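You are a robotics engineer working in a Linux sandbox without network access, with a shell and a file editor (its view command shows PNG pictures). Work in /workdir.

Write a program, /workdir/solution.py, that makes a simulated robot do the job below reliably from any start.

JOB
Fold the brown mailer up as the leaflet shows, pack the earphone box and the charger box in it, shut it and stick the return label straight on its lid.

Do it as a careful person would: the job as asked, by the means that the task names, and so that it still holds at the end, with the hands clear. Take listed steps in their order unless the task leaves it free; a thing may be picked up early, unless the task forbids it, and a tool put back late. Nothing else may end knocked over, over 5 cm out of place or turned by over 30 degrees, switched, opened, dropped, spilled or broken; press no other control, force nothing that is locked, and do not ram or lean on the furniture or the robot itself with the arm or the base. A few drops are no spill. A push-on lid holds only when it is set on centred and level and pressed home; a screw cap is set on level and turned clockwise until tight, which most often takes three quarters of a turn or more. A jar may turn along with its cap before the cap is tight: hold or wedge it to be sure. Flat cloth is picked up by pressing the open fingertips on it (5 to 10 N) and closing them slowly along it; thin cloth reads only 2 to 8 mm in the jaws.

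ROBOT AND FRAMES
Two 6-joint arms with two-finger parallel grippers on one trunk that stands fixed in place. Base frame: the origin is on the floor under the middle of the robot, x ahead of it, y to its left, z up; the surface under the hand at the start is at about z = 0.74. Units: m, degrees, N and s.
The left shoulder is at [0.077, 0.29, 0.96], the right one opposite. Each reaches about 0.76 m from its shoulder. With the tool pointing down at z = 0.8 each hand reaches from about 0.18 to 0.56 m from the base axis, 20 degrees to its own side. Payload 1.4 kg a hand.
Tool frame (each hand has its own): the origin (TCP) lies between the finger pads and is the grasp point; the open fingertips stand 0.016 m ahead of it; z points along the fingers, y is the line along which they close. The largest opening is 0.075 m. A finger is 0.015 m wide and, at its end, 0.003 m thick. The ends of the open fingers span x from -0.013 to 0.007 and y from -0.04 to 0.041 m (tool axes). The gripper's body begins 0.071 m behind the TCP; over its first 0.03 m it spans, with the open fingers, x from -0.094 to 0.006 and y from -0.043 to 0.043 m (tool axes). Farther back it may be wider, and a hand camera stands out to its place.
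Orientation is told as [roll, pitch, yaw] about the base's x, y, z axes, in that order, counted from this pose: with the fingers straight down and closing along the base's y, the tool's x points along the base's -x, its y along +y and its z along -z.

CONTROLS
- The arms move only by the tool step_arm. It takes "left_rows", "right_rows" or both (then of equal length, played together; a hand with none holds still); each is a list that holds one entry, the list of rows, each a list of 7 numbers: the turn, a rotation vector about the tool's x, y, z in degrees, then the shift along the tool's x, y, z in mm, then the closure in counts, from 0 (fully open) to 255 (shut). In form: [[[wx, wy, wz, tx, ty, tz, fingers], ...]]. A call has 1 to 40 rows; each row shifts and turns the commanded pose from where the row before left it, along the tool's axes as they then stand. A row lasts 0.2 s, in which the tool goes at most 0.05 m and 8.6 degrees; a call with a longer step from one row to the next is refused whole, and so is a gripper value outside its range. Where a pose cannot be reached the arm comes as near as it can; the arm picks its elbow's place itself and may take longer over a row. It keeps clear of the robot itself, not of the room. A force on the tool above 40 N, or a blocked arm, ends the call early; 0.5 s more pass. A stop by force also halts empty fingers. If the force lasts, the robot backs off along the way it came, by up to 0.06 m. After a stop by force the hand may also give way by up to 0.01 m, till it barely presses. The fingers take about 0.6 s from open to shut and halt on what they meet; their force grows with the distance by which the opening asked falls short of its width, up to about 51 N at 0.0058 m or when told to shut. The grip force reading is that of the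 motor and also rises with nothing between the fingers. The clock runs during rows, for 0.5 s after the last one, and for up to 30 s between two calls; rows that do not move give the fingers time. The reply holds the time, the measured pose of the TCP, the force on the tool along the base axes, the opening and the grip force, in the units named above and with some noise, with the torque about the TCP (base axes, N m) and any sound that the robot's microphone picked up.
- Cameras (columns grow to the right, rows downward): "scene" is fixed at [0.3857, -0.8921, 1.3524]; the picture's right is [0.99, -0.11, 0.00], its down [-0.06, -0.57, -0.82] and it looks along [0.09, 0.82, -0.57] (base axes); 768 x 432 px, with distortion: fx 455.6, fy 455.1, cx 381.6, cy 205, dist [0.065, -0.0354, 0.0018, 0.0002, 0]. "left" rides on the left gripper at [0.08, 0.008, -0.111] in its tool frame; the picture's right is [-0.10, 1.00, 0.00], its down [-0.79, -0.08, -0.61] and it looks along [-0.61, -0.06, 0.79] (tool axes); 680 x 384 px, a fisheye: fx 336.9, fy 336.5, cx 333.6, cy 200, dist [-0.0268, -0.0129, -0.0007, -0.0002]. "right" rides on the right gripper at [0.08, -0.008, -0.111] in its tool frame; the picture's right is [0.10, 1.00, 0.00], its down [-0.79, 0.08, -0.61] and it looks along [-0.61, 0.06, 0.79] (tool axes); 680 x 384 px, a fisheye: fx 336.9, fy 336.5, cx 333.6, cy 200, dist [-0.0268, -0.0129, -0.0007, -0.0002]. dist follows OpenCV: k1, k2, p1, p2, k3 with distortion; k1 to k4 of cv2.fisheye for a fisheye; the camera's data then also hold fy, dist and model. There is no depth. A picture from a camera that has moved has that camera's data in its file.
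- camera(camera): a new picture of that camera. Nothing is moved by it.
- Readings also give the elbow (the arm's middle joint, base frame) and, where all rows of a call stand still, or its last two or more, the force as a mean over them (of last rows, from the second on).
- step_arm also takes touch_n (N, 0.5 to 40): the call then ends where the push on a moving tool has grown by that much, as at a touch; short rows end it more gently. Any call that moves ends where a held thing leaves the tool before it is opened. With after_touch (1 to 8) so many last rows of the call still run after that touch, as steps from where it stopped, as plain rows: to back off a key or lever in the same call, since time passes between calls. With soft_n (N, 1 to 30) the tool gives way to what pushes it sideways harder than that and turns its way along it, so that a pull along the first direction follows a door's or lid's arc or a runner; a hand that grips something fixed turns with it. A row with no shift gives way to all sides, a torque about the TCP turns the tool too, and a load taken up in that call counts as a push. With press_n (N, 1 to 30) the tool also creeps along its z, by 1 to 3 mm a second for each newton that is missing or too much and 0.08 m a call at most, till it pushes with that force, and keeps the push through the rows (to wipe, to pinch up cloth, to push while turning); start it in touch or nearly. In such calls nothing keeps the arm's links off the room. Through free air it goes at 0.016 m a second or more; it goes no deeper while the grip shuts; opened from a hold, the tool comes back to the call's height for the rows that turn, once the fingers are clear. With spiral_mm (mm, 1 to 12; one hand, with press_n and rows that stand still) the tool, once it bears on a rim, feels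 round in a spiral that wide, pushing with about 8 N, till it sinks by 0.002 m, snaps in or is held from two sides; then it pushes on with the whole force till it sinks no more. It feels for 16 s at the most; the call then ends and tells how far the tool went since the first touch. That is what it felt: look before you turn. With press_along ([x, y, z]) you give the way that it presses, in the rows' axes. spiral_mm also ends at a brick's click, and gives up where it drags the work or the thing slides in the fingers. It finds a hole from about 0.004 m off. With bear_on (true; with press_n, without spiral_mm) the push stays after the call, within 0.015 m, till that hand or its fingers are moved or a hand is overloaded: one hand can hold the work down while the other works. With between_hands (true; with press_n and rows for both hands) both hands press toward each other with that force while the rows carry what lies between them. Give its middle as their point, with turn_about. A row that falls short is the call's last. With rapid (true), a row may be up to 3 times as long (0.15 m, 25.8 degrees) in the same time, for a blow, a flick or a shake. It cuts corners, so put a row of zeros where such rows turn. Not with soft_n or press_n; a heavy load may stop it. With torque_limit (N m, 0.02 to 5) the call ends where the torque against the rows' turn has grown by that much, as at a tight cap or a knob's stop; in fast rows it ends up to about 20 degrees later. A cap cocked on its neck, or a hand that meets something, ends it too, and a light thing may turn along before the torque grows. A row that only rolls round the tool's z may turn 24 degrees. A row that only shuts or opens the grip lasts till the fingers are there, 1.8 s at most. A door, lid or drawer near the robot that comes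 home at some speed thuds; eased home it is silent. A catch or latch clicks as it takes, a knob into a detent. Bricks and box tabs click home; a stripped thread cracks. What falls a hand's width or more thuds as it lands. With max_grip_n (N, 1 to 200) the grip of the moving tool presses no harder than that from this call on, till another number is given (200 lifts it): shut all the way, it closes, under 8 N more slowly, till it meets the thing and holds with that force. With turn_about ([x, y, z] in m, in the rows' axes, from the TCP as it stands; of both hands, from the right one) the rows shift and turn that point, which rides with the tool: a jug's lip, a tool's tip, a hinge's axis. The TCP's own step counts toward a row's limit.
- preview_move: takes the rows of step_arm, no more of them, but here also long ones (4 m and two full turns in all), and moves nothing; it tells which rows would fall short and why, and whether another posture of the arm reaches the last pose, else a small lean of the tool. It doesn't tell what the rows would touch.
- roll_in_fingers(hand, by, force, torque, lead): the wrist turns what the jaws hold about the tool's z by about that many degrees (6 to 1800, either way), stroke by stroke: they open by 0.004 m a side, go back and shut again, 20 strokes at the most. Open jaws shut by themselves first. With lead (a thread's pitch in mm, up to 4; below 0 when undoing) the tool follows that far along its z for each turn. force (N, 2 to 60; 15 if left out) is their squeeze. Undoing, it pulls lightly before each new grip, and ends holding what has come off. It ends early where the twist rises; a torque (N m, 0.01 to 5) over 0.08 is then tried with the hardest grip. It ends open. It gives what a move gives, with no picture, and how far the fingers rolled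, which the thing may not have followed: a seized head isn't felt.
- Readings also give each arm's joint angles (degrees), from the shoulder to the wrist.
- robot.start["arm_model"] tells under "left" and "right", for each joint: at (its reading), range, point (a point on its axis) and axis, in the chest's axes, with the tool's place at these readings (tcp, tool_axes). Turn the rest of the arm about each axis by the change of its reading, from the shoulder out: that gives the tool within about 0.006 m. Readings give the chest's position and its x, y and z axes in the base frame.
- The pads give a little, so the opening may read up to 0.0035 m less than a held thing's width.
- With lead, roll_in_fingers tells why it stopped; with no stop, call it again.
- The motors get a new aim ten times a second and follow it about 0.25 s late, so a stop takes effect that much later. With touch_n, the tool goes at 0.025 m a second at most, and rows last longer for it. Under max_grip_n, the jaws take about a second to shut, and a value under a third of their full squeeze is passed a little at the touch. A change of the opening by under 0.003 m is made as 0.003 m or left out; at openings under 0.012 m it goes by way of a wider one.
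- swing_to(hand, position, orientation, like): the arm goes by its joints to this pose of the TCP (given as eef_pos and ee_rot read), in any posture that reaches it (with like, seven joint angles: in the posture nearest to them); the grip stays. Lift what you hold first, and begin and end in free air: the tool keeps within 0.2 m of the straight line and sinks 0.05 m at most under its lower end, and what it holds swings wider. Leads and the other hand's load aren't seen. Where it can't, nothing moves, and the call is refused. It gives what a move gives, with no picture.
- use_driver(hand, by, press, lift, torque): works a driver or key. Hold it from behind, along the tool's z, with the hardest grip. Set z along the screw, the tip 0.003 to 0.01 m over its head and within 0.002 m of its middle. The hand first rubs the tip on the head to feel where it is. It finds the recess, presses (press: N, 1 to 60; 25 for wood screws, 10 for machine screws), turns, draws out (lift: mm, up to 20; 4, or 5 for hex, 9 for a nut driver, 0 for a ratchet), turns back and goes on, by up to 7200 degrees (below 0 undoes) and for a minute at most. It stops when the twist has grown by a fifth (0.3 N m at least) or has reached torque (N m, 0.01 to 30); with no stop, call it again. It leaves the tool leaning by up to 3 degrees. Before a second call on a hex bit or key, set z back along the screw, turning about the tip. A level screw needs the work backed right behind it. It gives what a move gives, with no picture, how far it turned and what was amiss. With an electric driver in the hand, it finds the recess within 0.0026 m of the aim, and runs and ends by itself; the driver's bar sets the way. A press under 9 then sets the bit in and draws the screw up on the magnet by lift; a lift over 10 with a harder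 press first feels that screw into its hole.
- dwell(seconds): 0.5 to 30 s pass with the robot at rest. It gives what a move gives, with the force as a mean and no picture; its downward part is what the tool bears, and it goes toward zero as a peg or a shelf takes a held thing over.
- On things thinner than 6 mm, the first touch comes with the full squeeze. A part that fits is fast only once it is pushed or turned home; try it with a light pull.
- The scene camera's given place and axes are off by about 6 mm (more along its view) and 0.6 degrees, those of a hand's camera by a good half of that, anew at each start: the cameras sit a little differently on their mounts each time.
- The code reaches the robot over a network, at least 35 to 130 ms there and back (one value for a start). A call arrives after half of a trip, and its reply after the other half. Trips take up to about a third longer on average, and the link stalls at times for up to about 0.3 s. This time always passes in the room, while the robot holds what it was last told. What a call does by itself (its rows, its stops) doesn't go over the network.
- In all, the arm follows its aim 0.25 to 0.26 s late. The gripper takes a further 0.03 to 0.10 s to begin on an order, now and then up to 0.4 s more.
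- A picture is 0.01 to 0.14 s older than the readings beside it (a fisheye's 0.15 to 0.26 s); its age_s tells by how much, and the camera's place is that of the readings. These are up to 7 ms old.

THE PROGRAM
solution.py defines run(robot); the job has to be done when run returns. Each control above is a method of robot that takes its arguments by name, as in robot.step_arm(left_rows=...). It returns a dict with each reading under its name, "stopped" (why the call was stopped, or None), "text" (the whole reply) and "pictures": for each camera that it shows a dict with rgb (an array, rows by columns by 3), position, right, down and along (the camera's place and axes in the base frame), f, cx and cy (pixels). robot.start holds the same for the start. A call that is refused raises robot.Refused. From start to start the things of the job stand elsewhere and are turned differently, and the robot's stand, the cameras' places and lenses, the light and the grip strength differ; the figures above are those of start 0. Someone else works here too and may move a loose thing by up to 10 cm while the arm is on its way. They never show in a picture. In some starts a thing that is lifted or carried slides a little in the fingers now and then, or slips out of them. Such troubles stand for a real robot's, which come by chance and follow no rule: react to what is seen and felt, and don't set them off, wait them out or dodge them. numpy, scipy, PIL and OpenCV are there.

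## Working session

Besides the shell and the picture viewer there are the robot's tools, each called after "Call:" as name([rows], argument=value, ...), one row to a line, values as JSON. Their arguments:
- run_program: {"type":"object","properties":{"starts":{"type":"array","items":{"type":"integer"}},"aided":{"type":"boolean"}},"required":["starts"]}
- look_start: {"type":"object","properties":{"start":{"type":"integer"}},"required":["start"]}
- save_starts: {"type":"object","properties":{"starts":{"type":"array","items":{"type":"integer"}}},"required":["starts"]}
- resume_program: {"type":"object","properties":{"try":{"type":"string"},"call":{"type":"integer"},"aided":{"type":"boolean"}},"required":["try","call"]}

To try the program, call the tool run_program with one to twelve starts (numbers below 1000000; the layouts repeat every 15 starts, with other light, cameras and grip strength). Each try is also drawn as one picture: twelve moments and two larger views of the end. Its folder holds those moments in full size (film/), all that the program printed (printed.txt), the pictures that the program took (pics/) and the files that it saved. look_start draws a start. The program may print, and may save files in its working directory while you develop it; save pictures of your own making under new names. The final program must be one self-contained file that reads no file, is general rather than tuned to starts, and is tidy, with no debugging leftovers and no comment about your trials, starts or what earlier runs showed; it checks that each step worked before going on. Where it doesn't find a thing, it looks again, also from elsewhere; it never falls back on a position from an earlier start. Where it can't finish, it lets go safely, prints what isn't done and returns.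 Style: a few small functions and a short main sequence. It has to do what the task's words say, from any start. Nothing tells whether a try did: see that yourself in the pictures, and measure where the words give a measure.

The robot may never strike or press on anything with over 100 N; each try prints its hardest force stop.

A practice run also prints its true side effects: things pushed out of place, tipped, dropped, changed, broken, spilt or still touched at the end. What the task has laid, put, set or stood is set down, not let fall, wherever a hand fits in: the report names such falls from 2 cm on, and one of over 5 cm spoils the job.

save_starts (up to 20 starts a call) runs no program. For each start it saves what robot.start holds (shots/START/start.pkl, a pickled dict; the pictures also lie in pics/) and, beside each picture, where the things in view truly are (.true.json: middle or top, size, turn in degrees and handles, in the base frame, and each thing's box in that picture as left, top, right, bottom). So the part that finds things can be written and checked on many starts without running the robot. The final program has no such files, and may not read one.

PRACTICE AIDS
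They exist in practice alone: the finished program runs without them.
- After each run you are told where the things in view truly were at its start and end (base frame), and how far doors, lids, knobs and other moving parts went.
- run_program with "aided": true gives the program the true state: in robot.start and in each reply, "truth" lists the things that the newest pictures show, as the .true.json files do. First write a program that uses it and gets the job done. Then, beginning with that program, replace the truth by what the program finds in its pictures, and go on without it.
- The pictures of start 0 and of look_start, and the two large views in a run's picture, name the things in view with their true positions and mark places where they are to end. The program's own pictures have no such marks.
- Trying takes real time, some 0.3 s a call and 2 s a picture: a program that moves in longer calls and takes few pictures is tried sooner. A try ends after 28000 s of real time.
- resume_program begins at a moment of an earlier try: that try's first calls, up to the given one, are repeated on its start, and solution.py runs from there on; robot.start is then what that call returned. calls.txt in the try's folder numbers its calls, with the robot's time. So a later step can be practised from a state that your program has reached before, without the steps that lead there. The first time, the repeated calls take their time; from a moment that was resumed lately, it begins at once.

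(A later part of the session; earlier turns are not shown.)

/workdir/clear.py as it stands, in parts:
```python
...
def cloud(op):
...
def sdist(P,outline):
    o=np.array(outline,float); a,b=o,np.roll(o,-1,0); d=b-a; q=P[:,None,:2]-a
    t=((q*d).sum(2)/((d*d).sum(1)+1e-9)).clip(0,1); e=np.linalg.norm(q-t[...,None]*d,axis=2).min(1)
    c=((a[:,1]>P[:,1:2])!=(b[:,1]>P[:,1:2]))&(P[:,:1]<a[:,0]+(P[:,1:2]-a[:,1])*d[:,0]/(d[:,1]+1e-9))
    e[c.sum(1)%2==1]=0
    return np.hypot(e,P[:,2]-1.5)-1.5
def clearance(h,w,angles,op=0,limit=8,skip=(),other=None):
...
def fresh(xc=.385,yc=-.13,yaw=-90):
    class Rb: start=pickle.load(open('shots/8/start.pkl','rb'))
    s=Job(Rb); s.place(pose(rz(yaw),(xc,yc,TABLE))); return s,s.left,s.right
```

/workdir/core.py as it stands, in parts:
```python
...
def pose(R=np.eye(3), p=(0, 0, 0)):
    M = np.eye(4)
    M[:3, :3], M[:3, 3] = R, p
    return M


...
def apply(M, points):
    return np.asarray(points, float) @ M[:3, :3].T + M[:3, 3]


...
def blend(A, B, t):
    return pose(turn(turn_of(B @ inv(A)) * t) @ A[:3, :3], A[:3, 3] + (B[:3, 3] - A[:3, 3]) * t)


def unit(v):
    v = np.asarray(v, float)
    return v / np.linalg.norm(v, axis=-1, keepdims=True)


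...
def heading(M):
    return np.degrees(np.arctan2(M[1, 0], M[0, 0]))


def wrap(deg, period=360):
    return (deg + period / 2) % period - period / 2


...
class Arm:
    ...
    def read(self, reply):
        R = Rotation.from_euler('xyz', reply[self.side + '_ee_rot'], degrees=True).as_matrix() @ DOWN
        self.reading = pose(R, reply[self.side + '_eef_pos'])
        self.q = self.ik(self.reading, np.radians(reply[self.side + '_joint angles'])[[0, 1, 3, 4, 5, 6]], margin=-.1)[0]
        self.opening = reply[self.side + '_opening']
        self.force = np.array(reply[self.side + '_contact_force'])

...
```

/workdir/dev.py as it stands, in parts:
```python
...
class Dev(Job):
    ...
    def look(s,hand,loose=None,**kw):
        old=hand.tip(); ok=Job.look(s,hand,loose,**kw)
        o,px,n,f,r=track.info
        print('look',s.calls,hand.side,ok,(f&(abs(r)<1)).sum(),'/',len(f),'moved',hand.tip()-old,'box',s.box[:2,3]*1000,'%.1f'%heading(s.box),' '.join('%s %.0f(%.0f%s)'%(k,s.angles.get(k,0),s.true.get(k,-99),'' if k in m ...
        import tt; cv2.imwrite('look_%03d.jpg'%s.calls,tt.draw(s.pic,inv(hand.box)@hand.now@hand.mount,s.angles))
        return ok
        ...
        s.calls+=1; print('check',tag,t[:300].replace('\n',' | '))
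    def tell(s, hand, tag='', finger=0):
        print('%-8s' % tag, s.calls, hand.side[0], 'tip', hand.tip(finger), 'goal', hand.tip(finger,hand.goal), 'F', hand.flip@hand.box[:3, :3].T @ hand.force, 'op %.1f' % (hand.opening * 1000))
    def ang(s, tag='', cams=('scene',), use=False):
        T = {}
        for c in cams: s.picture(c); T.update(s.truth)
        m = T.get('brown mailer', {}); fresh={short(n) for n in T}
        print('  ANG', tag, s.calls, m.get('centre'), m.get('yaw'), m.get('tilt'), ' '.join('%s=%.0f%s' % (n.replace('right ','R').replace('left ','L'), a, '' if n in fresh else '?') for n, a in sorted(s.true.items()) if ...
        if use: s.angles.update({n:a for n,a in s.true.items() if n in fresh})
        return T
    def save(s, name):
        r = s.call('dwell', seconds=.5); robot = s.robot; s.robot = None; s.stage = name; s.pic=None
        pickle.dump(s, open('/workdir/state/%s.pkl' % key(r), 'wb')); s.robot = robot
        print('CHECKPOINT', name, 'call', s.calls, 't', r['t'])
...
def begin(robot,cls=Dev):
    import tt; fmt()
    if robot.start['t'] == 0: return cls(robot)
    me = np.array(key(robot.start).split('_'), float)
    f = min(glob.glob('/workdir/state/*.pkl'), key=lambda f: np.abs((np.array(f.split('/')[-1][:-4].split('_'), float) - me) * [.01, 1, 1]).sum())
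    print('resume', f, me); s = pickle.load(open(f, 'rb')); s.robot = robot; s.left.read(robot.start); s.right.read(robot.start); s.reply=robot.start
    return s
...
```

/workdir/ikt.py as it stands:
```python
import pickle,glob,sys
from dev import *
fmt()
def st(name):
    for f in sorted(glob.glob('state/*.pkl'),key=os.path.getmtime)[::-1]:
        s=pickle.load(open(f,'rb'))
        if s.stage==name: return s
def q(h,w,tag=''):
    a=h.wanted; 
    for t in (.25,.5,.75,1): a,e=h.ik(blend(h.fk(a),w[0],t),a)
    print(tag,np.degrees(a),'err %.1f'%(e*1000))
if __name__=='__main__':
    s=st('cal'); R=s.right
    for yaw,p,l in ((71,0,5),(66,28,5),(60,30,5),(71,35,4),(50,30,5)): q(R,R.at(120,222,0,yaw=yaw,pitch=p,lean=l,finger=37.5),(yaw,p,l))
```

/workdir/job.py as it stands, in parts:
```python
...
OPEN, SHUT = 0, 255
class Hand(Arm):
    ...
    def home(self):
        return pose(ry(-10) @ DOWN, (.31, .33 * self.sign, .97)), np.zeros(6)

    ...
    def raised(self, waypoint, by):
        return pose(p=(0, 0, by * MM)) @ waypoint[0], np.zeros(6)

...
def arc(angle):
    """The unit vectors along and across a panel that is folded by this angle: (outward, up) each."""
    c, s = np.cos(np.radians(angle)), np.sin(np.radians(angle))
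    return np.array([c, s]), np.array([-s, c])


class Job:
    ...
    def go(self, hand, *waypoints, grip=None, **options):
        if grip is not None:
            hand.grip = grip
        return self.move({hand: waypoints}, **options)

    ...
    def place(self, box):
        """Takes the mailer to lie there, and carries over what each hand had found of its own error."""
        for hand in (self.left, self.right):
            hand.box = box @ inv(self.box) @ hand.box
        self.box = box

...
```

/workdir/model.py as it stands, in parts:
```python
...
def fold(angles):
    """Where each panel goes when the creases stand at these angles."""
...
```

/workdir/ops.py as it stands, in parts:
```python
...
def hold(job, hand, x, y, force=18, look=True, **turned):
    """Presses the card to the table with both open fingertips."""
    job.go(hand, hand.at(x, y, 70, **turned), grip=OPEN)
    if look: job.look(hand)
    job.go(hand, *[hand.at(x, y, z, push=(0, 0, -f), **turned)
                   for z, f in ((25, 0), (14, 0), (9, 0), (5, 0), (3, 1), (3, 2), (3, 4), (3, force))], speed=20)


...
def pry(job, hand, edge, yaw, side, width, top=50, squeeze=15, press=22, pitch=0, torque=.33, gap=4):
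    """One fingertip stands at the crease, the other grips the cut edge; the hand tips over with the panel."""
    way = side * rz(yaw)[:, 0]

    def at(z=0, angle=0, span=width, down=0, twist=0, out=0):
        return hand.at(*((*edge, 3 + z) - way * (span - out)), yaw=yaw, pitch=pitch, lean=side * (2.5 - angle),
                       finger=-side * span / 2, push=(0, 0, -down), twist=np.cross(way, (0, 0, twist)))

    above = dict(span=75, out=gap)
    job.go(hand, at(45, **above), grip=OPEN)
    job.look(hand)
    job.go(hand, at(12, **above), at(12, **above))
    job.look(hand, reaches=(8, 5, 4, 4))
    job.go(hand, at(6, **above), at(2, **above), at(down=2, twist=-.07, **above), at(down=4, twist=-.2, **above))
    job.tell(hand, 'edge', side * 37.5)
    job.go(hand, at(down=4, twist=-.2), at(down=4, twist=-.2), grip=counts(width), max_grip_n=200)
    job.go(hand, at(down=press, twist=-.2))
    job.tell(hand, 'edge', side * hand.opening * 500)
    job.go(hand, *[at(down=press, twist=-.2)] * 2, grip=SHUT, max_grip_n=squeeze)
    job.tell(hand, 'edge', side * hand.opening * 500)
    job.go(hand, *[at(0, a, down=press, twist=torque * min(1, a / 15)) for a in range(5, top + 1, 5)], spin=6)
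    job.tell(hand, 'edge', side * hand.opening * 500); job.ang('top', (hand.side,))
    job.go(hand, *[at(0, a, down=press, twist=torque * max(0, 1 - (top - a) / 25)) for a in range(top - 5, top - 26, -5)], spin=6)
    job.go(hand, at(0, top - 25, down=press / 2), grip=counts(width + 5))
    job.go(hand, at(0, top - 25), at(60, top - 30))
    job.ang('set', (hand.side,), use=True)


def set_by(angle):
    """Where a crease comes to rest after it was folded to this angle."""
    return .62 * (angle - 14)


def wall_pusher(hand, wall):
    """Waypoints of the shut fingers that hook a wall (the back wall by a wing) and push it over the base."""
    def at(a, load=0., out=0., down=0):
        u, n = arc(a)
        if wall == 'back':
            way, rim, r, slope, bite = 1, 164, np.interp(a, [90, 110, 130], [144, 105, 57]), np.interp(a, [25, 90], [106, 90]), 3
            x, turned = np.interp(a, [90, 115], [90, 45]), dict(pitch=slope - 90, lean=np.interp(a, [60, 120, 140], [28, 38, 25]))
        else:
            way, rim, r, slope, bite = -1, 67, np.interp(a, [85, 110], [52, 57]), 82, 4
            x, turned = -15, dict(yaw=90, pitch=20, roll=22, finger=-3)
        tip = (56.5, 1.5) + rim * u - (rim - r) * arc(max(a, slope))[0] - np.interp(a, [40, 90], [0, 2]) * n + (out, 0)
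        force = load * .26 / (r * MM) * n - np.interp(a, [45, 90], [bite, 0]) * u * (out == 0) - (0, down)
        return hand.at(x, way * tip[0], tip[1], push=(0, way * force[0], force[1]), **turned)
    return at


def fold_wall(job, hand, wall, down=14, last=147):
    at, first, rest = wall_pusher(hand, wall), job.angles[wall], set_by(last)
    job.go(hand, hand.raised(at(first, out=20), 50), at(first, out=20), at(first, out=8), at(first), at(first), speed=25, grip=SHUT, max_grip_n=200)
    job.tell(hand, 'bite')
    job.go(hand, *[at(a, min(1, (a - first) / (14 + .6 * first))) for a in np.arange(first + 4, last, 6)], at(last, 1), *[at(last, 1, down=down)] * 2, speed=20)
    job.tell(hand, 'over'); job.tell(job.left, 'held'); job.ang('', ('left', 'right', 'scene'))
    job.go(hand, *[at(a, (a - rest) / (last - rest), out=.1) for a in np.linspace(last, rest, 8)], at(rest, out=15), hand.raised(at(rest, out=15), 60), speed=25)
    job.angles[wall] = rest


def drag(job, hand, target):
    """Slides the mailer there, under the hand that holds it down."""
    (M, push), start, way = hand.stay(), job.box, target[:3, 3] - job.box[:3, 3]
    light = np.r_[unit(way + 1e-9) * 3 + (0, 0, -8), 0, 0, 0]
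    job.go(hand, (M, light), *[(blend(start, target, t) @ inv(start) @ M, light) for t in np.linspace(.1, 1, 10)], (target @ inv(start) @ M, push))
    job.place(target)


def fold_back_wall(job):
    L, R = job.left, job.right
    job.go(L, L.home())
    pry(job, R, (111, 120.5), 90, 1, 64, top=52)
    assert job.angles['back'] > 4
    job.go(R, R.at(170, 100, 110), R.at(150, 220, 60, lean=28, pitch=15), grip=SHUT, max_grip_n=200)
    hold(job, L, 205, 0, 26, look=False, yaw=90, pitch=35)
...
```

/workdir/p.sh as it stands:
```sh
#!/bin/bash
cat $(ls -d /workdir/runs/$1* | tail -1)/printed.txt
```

```bash
cd /workdir && cat >> clear.py <<'E'
def pushed(h,ws,name,A,a=0,op=0,n=2,skip=(),**kw):
    """plays waypoints; the named panel gives way"""
    out=[]; C=cloud(op)
    for k,(w0,w1) in enumerate(zip(ws,ws[1:])):
        for j,t in enumerate(np.linspace(0,1,8*n+1)[1:]):
            M=blend(w0[0],w1[0],t); W=apply(inv(h.box)@M,C)
            while a<185:
                P=apply(inv(fold({**A,name:a})[name]),W)/MM; d=sdist(P,PANELS[name][3])
                if d.min()>=0: break
                c=P[d<=0].mean(0); a+=1; out=c
            if j%8==7: print('%.1f'%(k+t),h.tip(0,M),'a=%d'%a,np.abs(out[:2]) if len(out) else '',clearance(h,(M,),{**A,name:a},op,skip=[name,*skip],**kw))
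E
cat > t1.py <<'E'
from clear import *
s,L,R=fresh(.385,-.15)
h=L
A={'back':81,'front':81}; n=h.side+' front ear'
pushed(h,[h.at(*p,90,32) for p in ((128,-85,36),(135,-52,38),(123,-36,40),(104,-24,42),(84,-26,42),(67,-39,40),(58,-52,36))],n,A,-7,n=1)
A[n]=90; n=h.side+' back ear'
pushed(h,[h.at(*p) for p in ((175,80,45,0,0,42),(130,78,22,0,0,42),(126,42,24,0,8,42),(113,25,26,0,30,42),(96,18,28,5,44,32),(77,23,28,45,44,10),(62,37,28,70,36,-14),(57,51,28,75,30,-20))],n,A,-7,limit=12)
E
python3 t1.py
```

```text
1.0 [135. -52.  38.] a=34 [126.6 113.4] q[ 44  30 113  13  67 -42] 
2.0 [123. -36.  40.] a=63 [130.  112.9] q[ 43  34 107  16  67 -42] 
3.0 [104. -24.  42.] a=92 [126.7 114.6] q[ 44  37 100  19  68 -41] 
4.0 [ 84. -26.  42.] a=121 [129.5 110.9] q[ 46  39  96  20  69 -39] 
5.0 [ 67. -39.  40.] a=152 [131.8 111. ] q[ 49  40  95  19  70 -36] 
6.0 [ 58. -52.  36.] a=172 [128.5 104.9] q[ 51  40  96  17  71 -34] front 1@z69[t6,-23]
0.5 [152.5  79.   33.5] a=-7  q[21 58 75 30 51 27] 
1.0 [130.  78.  22.] a=-7  q[24 60 72 27 52 30] 
1.5 [128.  60.  23.] a=9 [140.7 104.7] q[25 53 87 15 55 35] 
2.0 [126.  42.  24.] a=31 [131.8  83.4] q[27 48 98  4 58 39] 
2.5 [119.3  33.5  24.8] a=47 [132.   82.5] q[ 31  42 113 -15  68  46] 
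3.0 [113.  25.  26.] a=62 [132.   78.8] q[ 35  39 124 -32  79  52] 
3.5 [104.5  21.5  26.9] a=75 [131.9  78.8] q[ 40  37 125 -33  89  50] 
4.0 [96. 18. 28.] a=88 [132.8  78.2] q[ 45  37 126 -35  99  49] Lfront ear 12@z61[t6,-26]
4.5 [86.1 20.2 28. ] a=105 [124.3  87.6] q[ 44  38 119 -26  89  27] Lfront ear 8@z63[t6,-29]; Lwing 3@z134[t-100,-50]
5.0 [77. 23. 28.] a=124 [128.4  87.2] q[ 43  40 109 -13  82   6] lid 4@z143[t-100,-50]; Lfront ear 8@z65[t6,-32]; Lwing -0@z148[t-94,-67]
5.5 [69.6 29.8 27.7] a=140 [126.9  88.9] q[ 46  42 102  -5  85 -10] lid 8@z158[t-94,-67]; Lfront ear 10@z67[t6,-38]; Lwing 11@z155[t-89,-67]
6.0 [62. 37. 28.] a=154 [132.2  88.1] q[ 49  44  96   1  88 -25] 
6.5 [59.5 44.  28. ] a=164 [132.5  88.6] q[ 49  46  92   5  91 -28] 
7.0 [57. 51. 28.] a=173 [132.5  88.4] q[ 50  48  88   9  93 -31] back 6@z35[t-6,16]
```

```bash
cd /workdir && python3 - <<'E'
s=open('ops.py').read()
a=s.index('def set_by')
s=s[:a]+'''def wall_pusher(hand, wall):
    """Waypoints of a finger that hooks a wall (the back wall by a wing) and pushes it over the base."""
    def at(a, load=0., out=0., down=0):
        u, n = arc(a)
        if wall == 'back':
            way, rim, r, slope, bite = 1, 164, np.interp(a, [90, 110, 130], [144, 105, 57]), np.interp(a, [25, 90], [106, 90]), 3
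            x, turned = np.interp(a, [90, 115], [90, 45]), dict(pitch=slope - 90, lean=np.interp(a, [60, 120, 140], [28, 38, 25]))
        else:
            way, rim, r, slope, bite = -1, 67, np.interp(a, [15, 40, 85, 110], [54, 50, 50, 57]), 90, 4
            x, turned = -15, dict(yaw=90, pitch=15, finger=-37.5)
        tip = (56.5, 1.5) + rim * u - (rim - r) * arc(max(a, slope))[0] - np.interp(a, [40, 90], [0, 2]) * n + (out, 0)
        force = load * .26 / (r * MM) * n - np.interp(a, [45, 90], [bite, 0]) * u * (out == 0) - (0, down)
        return hand.at(x, way * tip[0], tip[1], push=(0, way * force[0], force[1]), **turned)
    return at


def fold_wall(job, hand, wall, gap, grip, down=16, last=147, rest=82):
    at, first = wall_pusher(hand, wall), job.angles[wall]
    job.go(hand, hand.raised(at(first, out=gap), 50), at(first, out=gap), at(first, out=gap / 2), at(first), at(first), speed=25, grip=grip, max_grip_n=200)
    job.tell(hand, 'bite', -37.5 * (grip == OPEN))
    job.go(hand, *[at(a, min(1, (a - first) / (14 + .6 * first))) for a in np.arange(first + 4, last, 6)], at(last, 1), *[at(last, 1, down=down)] * 2, speed=20)
    job.tell(hand, 'over', -37.5 * (grip == OPEN)); job.tell(job.left, 'held'); job.ang('', ('left', 'right', 'scene'))
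    job.go(hand, *[at(a, min(1, (a - rest) / 20), out=.1) for a in np.linspace(last, rest, 8)], at(rest, out=12), hand.raised(at(rest, out=12), 60), speed=25)
    job.angles[wall] = rest


def drag(job, hand, target):
    """Slides the mailer there, under the hand that holds it down."""
    held, push = inv(job.box) @ hand.now, hand.push
    for _ in range(4):
        M, start, way = hand.goal, job.box, target[:3, 3] - job.box[:3, 3]
        if np.linalg.norm(way) < 4 * MM and abs(wrap(heading(target) - heading(start))) < 2:
            break
        light = np.r_[unit(way + 1e-9) * 2 + (0, 0, -7), 0, 0, 0]
        job.go(hand, (M, light), *[(blend(start, target, t) @ inv(start) @ M, light) for t in np.linspace(.25, 1, 4)])
        box = hand.now @ inv(held)
        job.place(pose(rz(heading(box)), (*box[:2, 3], TABLE)))
        print('drag', job.box[:2, 3] * 1000, heading(job.box))
    job.go(hand, (job.box @ held, push))


def fold_walls(job):
    L, R = job.left, job.right
    job.go(R, R.home())
    hold(job, L, 205, 0, 26, yaw=90, pitch=35)
    pry(job, R, (45, -123), 90, -1, 66.5, top=52)
    assert job.angles['front'] > 8
    fold_wall(job, R, 'front', 7, OPEN)
    pry(job, R, (111, 120.5), 90, 1, 64, top=52)
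    assert job.angles['back'] > 4
    job.go(R, R.at(170, 100, 110), R.at(150, 220, 60, lean=28, pitch=15), grip=SHUT, max_grip_n=200)
    job.look(R, {'back': 8})
    fold_wall(job, R, 'back', 20, SHUT)
    job.go(R, R.at(220, 80, 200, lean=20), R.at(230, 0, 150, 75, 30), R.at(190, 0, 100, 90, 30))
    drag(job, L, pose(rz(-90), (.393, -.14, TABLE)))
    job.look(R, {'back': 6, 'lid': 3, 'front': 6}); job.ang()
    job.save('walls')


FRONT_EAR = [(*p, 90, 32) for p in ((128, -86, 36), (135, -52, 38), (123, -36, 40), (104, -24, 42), (84, -26, 42), (67, -39, 40), (58, -52, 36))]
BACK_EAR = [(130, 79, 22, 0, 0, 42), (126, 42, 24, 0, 8, 42), (113, 25, 26, 0, 30, 42), (96, 18, 28, 5, 44, 32),
            (77, 23, 28, 40, 44, 2), (62, 37, 28, 70, 36, -14), (57, 51, 28, 75, 30, -20)]


def fold_ear(job, hand, end, path, entry):
    way = 1 if end == 'back' else -1
    def at(p, force=0):
        u = unit(np.array(p[:2]) - (90, way * 62))
        return hand.at(*p, push=(force * way * u[1], -force * way * u[0], 0))
    job.go(hand, *[hand.at(*np.add(path[0][:3], e), *path[0][3:]) for e in entry], at(path[0]), grip=SHUT, speed=35, spin=7)
    job.go(hand, *[at(p, 2.3) for p in path[1:]], at(path[-1], 2.3), speed=14, spin=6)
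    job.tell(hand, 'ear'); job.ang('', (hand.side, 'scene'))
    job.go(hand, at(path[-2], 1), at(path[-3]), hand.raised(at(path[-3]), 70), speed=20)
    job.angles[hand.side + ' ' + end + ' ear'] = 90


def fold_ears(job, hand):
    fold_ear(job, hand, 'back', BACK_EAR, [(110, -80, 80), (90, 0, 40)])
    job.ang('', (hand.side, 'scene'))
    fold_ear(job, hand, 'front', FRONT_EAR, [(0, 0, 70)])
    job.go(hand, hand.at(130, 0, 110, 90, 25))
    job.look(hand, {'back': 4, 'front': 4, hand.side + ' back ear': 10, hand.side + ' front ear': 10}); job.ang()
'''
s=s.replace("    job.go(hand, at(45, **above), grip=OPEN)\n","    job.go(hand, hand.raised(at(45, **above), 60), at(45, **above), grip=OPEN)\n")
open('ops.py','w').write(s)
s=open('dev.py').read()
s=s.replace("    def tell(s, hand, tag='', finger=0):\n","    def tell(s, hand, tag='', finger=0):\n        if s.quiet: return\n")
open('dev.py','w').write(s)
E
cat > solution.py <<'E'
import sys; sys.path.insert(0,'/workdir')
from dev import *
from ops import *
def run(robot):
    s=begin(robot); fold_walls(s); fold_ears(s,s.right); s.save('ears1')
E
```

```text
(no output)
```

Call:
resume_program(try="runs/032_start8", call=63, aided=true)

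```text
start 8: the program ran to its end; ended at 194 s after 77 calls; force stops 0; side effects: return box left inner is still touched; picture: runs/037_start8/film.png
truly, at the start (base frame, m): brown mailer middle [0.346, -0.119, 0.741], turned -91.0 degrees; earphone box middle [0.285, 0.273, 0.749], turned 2.0 degrees; brown mailer inside top [0.35, -0.119, 0.743], turned -91.0 degrees; charger box middle [0.406, 0.283, 0.75], turned -30.0 degrees; return label middle [0.547, 0.166, 0.815], turned -59.0 degrees; brown mailer left inner wall middle [0.348, 0.081, 0.741], turned to 0.0 degrees (shut 90.0, open 0.0); brown mailer front wall middle [0.256, -0.118, 0.741], turned to 0.0 degrees (shut 90.0, open 0.0); brown mailer left wall top middle [0.348, 0.045, 0.741], turned to 0.0 degrees (shut 90.0, open 0.0); brown mailer left front ear middle [0.259, -0.003, 0.741], turned to -0.0 degrees (shut 90.0, open 0.0); brown mailer left outer wall middle [0.347, 0.008, 0.741], turned to -0.0 degrees (shut 90.0, open 0.0); brown mailer right front ear middle [0.257, -0.233, 0.741], turned to -0.0 degrees (shut 90.0, open 0.0); label feeder middle [0.582, 0.187, 0.777], turned -59.0 degrees; brown mailer right outer wall middle [0.345, -0.246, 0.741], turned to -0.0 degrees (shut 90.0, open 0.0); brown mailer back wall middle [0.436, -0.12, 0.741], turned to -0.0 degrees (shut 90.0, open 0.0); brown mailer left back ear middle [0.436, -0.005, 0.741], turned to 0.0 degrees (shut 90.0, open 0.0); brown mailer right wall top middle [0.345, -0.283, 0.741], turned to 0.0 degrees (shut 90.0, open 0.0)
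truly, at the end (base frame, m): brown mailer middle [0.36, -0.131, 0.742], turned -94.0 degrees; earphone box middle [0.285, 0.273, 0.749], turned 2.0 degrees; brown mailer inside top [0.364, -0.131, 0.743], turned -94.0 degrees; charger box middle [0.406, 0.283, 0.75], turned -30.0 degrees; brown mailer left inner wall middle [0.375, 0.069, 0.741], turned to 1.0 degrees (shut 90.0, open 0.0); brown mailer left wall top middle [0.373, 0.033, 0.741], turned to -1.0 degrees (shut 90.0, open 0.0); brown mailer right lid wing middle [0.446, -0.242, 0.858], turned to -26.1 degrees (shut 90.0, open 0.0); brown mailer left outer wall middle [0.37, -0.004, 0.742], turned to -0.0 degrees (shut 90.0, open 0.0); brown mailer right back ear middle [0.402, -0.246, 0.776], turned to 30.9 degrees (shut 90.0, open 0.0); brown mailer left back ear middle [0.435, -0.021, 0.772], turned to -8.2 degrees (shut 90.0, open 0.0); brown mailer left front ear middle [0.305, -0.011, 0.773], turned to -2.4 degrees (shut 90.0, open 0.0); brown mailer right outer wall middle [0.35, -0.257, 0.742], turned to 0.1 degrees (shut 90.0, open 0.0); brown mailer right wall top middle [0.347, -0.294, 0.742], turned to 1.1 degrees (shut 90.0, open 0.0); brown mailer right front ear middle [0.287, -0.24, 0.773], turned to -2.9 degrees (shut 90.0, open 0.0); brown mailer right inner wall middle [0.344, -0.33, 0.743], turned to 1.0 degrees (shut 90.0, open 0.0); brown mailer lid middle [0.443, -0.137, 0.86], turned to -1.2 degrees (shut 90.0, open 0.0)
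truly, parts that move: brown mailer left inner wall turns from 90 (shut) to 0 (open) degrees: 0 at the start, 0 to 1.5 on the way, 1 at the end; brown mailer front wall turns from 90 (shut) to 0 (open) degrees: 0 at the start, 0 to 143.1 on the way, 77.9 at the end; brown mailer left wall top turns from 90 (shut) to 0 (open) degrees: 0 at the start, -1 to 4.3 on the way, -1 at the end; brown mailer left front ear turns from 90 (shut) to 0 (open) degrees: -0 at the start, -11.4 to -0 on the way, -2.4 at the end; brown mailer left outer wall turns from 90 (shut) to 0 (open) degrees: -0 at the start, -1.3 to 2.5 on the way, -0 at the end; brown mailer right front ear turns from 90 (shut) to 0 (open) degrees: -0 at the start, -11.4 to 0.2 on the way, -2.9 at the end; brown mailer right outer wall turns from 90 (shut) to 0 (open) degrees: -0 at the start, -1 to 0.4 on the way, 0.1 at the end; brown mailer back wall turns from 90 (shut) to 0 (open) degrees: -0 at the start, -0 to 145.6 on the way, 77.7 at the end
 93 right True 127 / 342 moved [-5.8 -6.4  2.2] box [ 356.  -115.5] -89.0 
look 96 right True 141 / 285 moved [ 0.3 -0.4 -0.4] box [ 357.  -116.6] -88.7 
edge     97 r tip [111.  122.9  -0.6] goal [111.  124.4  -0.3] F [ 0.5 -1.2  7.3] op 74.8
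edge     99 r tip [109.8 121.1  -1.6] goal [111.  120.4   0.2] F [ 0.4 -3.1 21.8] op 63.9
edge     100 r tip [109.7 120.   -1.7] goal [111.  119.5   0.2] F [-0.  -1.9 22.1] op 62.2
edge     101 r tip [110.5  94.   43.5] goal [110.8  98.8  48.9] F [ 1.  -0.2 22.4] op 59.8
  ANG top 102 [0.351, -0.119, 0.742] -90.0 0 back=48 front=143? Lfront ear=-3 Rback ear=7 Rfront ear=-11?
  ANG set 106 [0.351, -0.119, 0.742] -90.0 0 back=16 front=143? Lfront ear=-3 Rfront ear=-11?
look 109 right True 67 / 115 moved [-0.5  0.7 -0.6] box [ 357.6 -117.4] -88.6 back 15(16)
bite     110 r tip [ 91.8 214.9  20.2] goal [ 90.  220.1  26. ] F [1.1 3.8 0.3] op 0.0
over     111 r tip [48.3 -1.3 38.3] goal [45.   9.8 34.2] F [ 1.  -0.2 21.5] op 0.0
held     111 l tip [213.5  -6.3  -4.8] goal [206.7   1.9   3. ] F [-0.7  0.2 26. ] op 74.8
  ANG  114 [0.348, -0.119, 0.741] -90.0 0 back=146 front=78 Lback ear=-18 Lfront ear=-3? Rback ear=-18 Rfront ear=-3
  IK SHORT 116 3.0 [('right', array([ -10.1,   17.2,  113.9,   58.8,   63.2, -101.4]))]
drag [ 402.4 -143.4] -89.61951994637397
drag [ 396.7 -141.5] -89.42320281419586
look 121 right True 50 / 320 moved [ 2.2  5.6 -0.2] box [ 396.  -141.4] -88.9 back 77(146?) lid 1(2?) front 82(78?)
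  ANG  122 [0.359, -0.13, 0.742] -95.0 0 back=146? front=78? Lback ear=-8 Lfront ear=-3 Rback ear=-8 Rfront ear=-3
CHECKPOINT walls call 123 t 168.9
  IK SHORT 124 1.8 [('right', array([-10.5,  64.8,  62.9,  66.1,  51.6, -13.8]))]
ear      125 r tip [103.6  83.7  47.1] goal [57. 51. 28.] F [12.9 -1.5  5.2] op 0.0
  ANG  127 [0.36, -0.129, 0.762] -94.0 8 back=63 front=78? Lback ear=-8 Ltop=4 Rback ear=40 Rfront ear=-3? Rwing=-53
  ANG  130 [0.36, -0.13, 0.742] -94.0 0 back=78 front=78? Lback ear=-8 Rback ear=31 Rfront ear=-3? Rwing=-26
ear      132 r tip [ 56.9 -73.1  33. ] goal [ 58. -52.  36.] F [ 0.7  1.2 -0.4] op 0.0
  ANG  134 [0.36, -0.13, 0.742] -94.0 0 back=78 front=78 Lback ear=-8 Rback ear=31 Rfront ear=-3 Rwing=-26?
look 138 right False 37 / 287 moved [ 0.5 -0.2  0.1] box [ 396.  -141.4] -88.9 back 77(78?) front 82(78?) right back ear 90(31) right front ear 90(-3)
  ANG  139 [0.36, -0.131, 0.742] -94.0 0 back=78? front=78? Lback ear=-8 Rback ear=31 Rfront ear=-3 Rwing=-26
CHECKPOINT ears1 call 140 t 194.4
```

```bash
cd /workdir && ./p.sh 037 | head -32
```

```text
resume /workdir/state/64.7_0.3509_-0.3375.pkl [64.7  0.4 -0.3]
look 67 left True 300 / 358 moved [-0.3 -1.2  0.3] box [ 354.4 -115.7] -90.1 
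look 71 right True 140 / 236 moved [ 3.  -1.2 -1.6] box [ 354.6 -115.1] -90.1 
look 74 right True 115 / 221 moved [ 1.6  0.1 -0.2] box [ 354.6 -114.4] -90.2 
edge     75 r tip [  47.8 -129.9   -0.3] goal [  45.  -126.9   -0.3] F [ 1.  -0.5  7. ] op 75.1
edge     77 r tip [  47.4 -126.    -0.5] goal [  45.  -122.7    0.1] F [ 2.3  2.3 24.2] op 66.0
edge     78 r tip [  47.4 -124.5   -0.4] goal [  45.  -120.8    0.2] F [ 1.9  0.4 23.9] op 62.2
edge     79 r tip [ 48.2 -98.5  45.6] goal [  44.9 -100.    49.6] F [ 0.9 -3.  23.2] op 61.9
  ANG top 80 [0.345, -0.119, 0.741] -91.0 0 front=49
  ANG set 84 [0.345, -0.119, 0.742] -91.0 0 front=17
bite     85 r tip [ -15.1 -118.6    7.4] goal [ -15.  -120.5    7.9] F [-0.7 -3.2  2.1] op 75.1
over     86 r tip [-13.5  -9.4  32. ] goal [-15.   -9.8  34.2] F [ 1.5 -3.1 18. ] op 75.1
held     86 l tip [211.3  -8.1  -4.7] goal [203.7  -0.5   3. ] F [-0.4 -2.3 26.6] op 74.8
  ANG  89 [0.351, -0.119, 0.741] -89.0 0 front=143 Lfront ear=-11 Rfront ear=-11
look 93 right True 127 / 342 moved [-5.8 -6.4  2.2] box [ 356.  -115.5] -89.0 
look 96 right True 141 / 285 moved [ 0.3 -0.4 -0.4] box [ 357.  -116.6] -88.7 
edge     97 r tip [111.  122.9  -0.6] goal [111.  124.4  -0.3] F [ 0.5 -1.2  7.3] op 74.8
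edge     99 r tip [109.8 121.1  -1.6] goal [111.  120.4   0.2] F [ 0.4 -3.1 21.8] op 63.9
edge     100 r tip [109.7 120.   -1.7] goal [111.  119.5   0.2] F [-0.  -1.9 22.1] op 62.2
edge     101 r tip [110.5  94.   43.5] goal [110.8  98.8  48.9] F [ 1.  -0.2 22.4] op 59.8
  ANG top 102 [0.351, -0.119, 0.742] -90.0 0 back=48 front=143? Lfront ear=-3 Rback ear=7 Rfront ear=-11?
  ANG set 106 [0.351, -0.119, 0.742] -90.0 0 back=16 front=143? Lfront ear=-3 Rfront ear=-11?
look 109 right True 67 / 115 moved [-0.5  0.7 -0.6] box [ 357.6 -117.4] -88.6 back 15(16)
bite     110 r tip [ 91.8 214.9  20.2] goal [ 90.  220.1  26. ] F [1.1 3.8 0.3] op 0.0
over     111 r tip [48.3 -1.3 38.3] goal [45.   9.8 34.2] F [ 1.  -0.2 21.5] op 0.0
held     111 l tip [213.5  -6.3  -4.8] goal [206.7   1.9   3. ] F [-0.7  0.2 26. ] op 74.8
  ANG  114 [0.348, -0.119, 0.741] -90.0 0 back=146 front=78 Lback ear=-18 Lfront ear=-3? Rback ear=-18 Rfront ear=-3
  IK SHORT 116 3.0 [('right', array([ -10.1,   17.2,  113.9,   58.8,   63.2, -101.4]))]
drag [ 402.4 -143.4] -89.61951994637397
drag [ 396.7 -141.5] -89.42320281419586
look 121 right True 50 / 320 moved [ 2.2  5.6 -0.2] box [ 396.  -141.4] -88.9 back 77(146?) lid 1(2?) front 82(78?)
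  ANG  122 [0.359, -0.13, 0.742] -95.0 0 back=146? front=78? Lback ear=-8 Lfront ear=-3 Rback ear=-8 Rfront ear=-3
```

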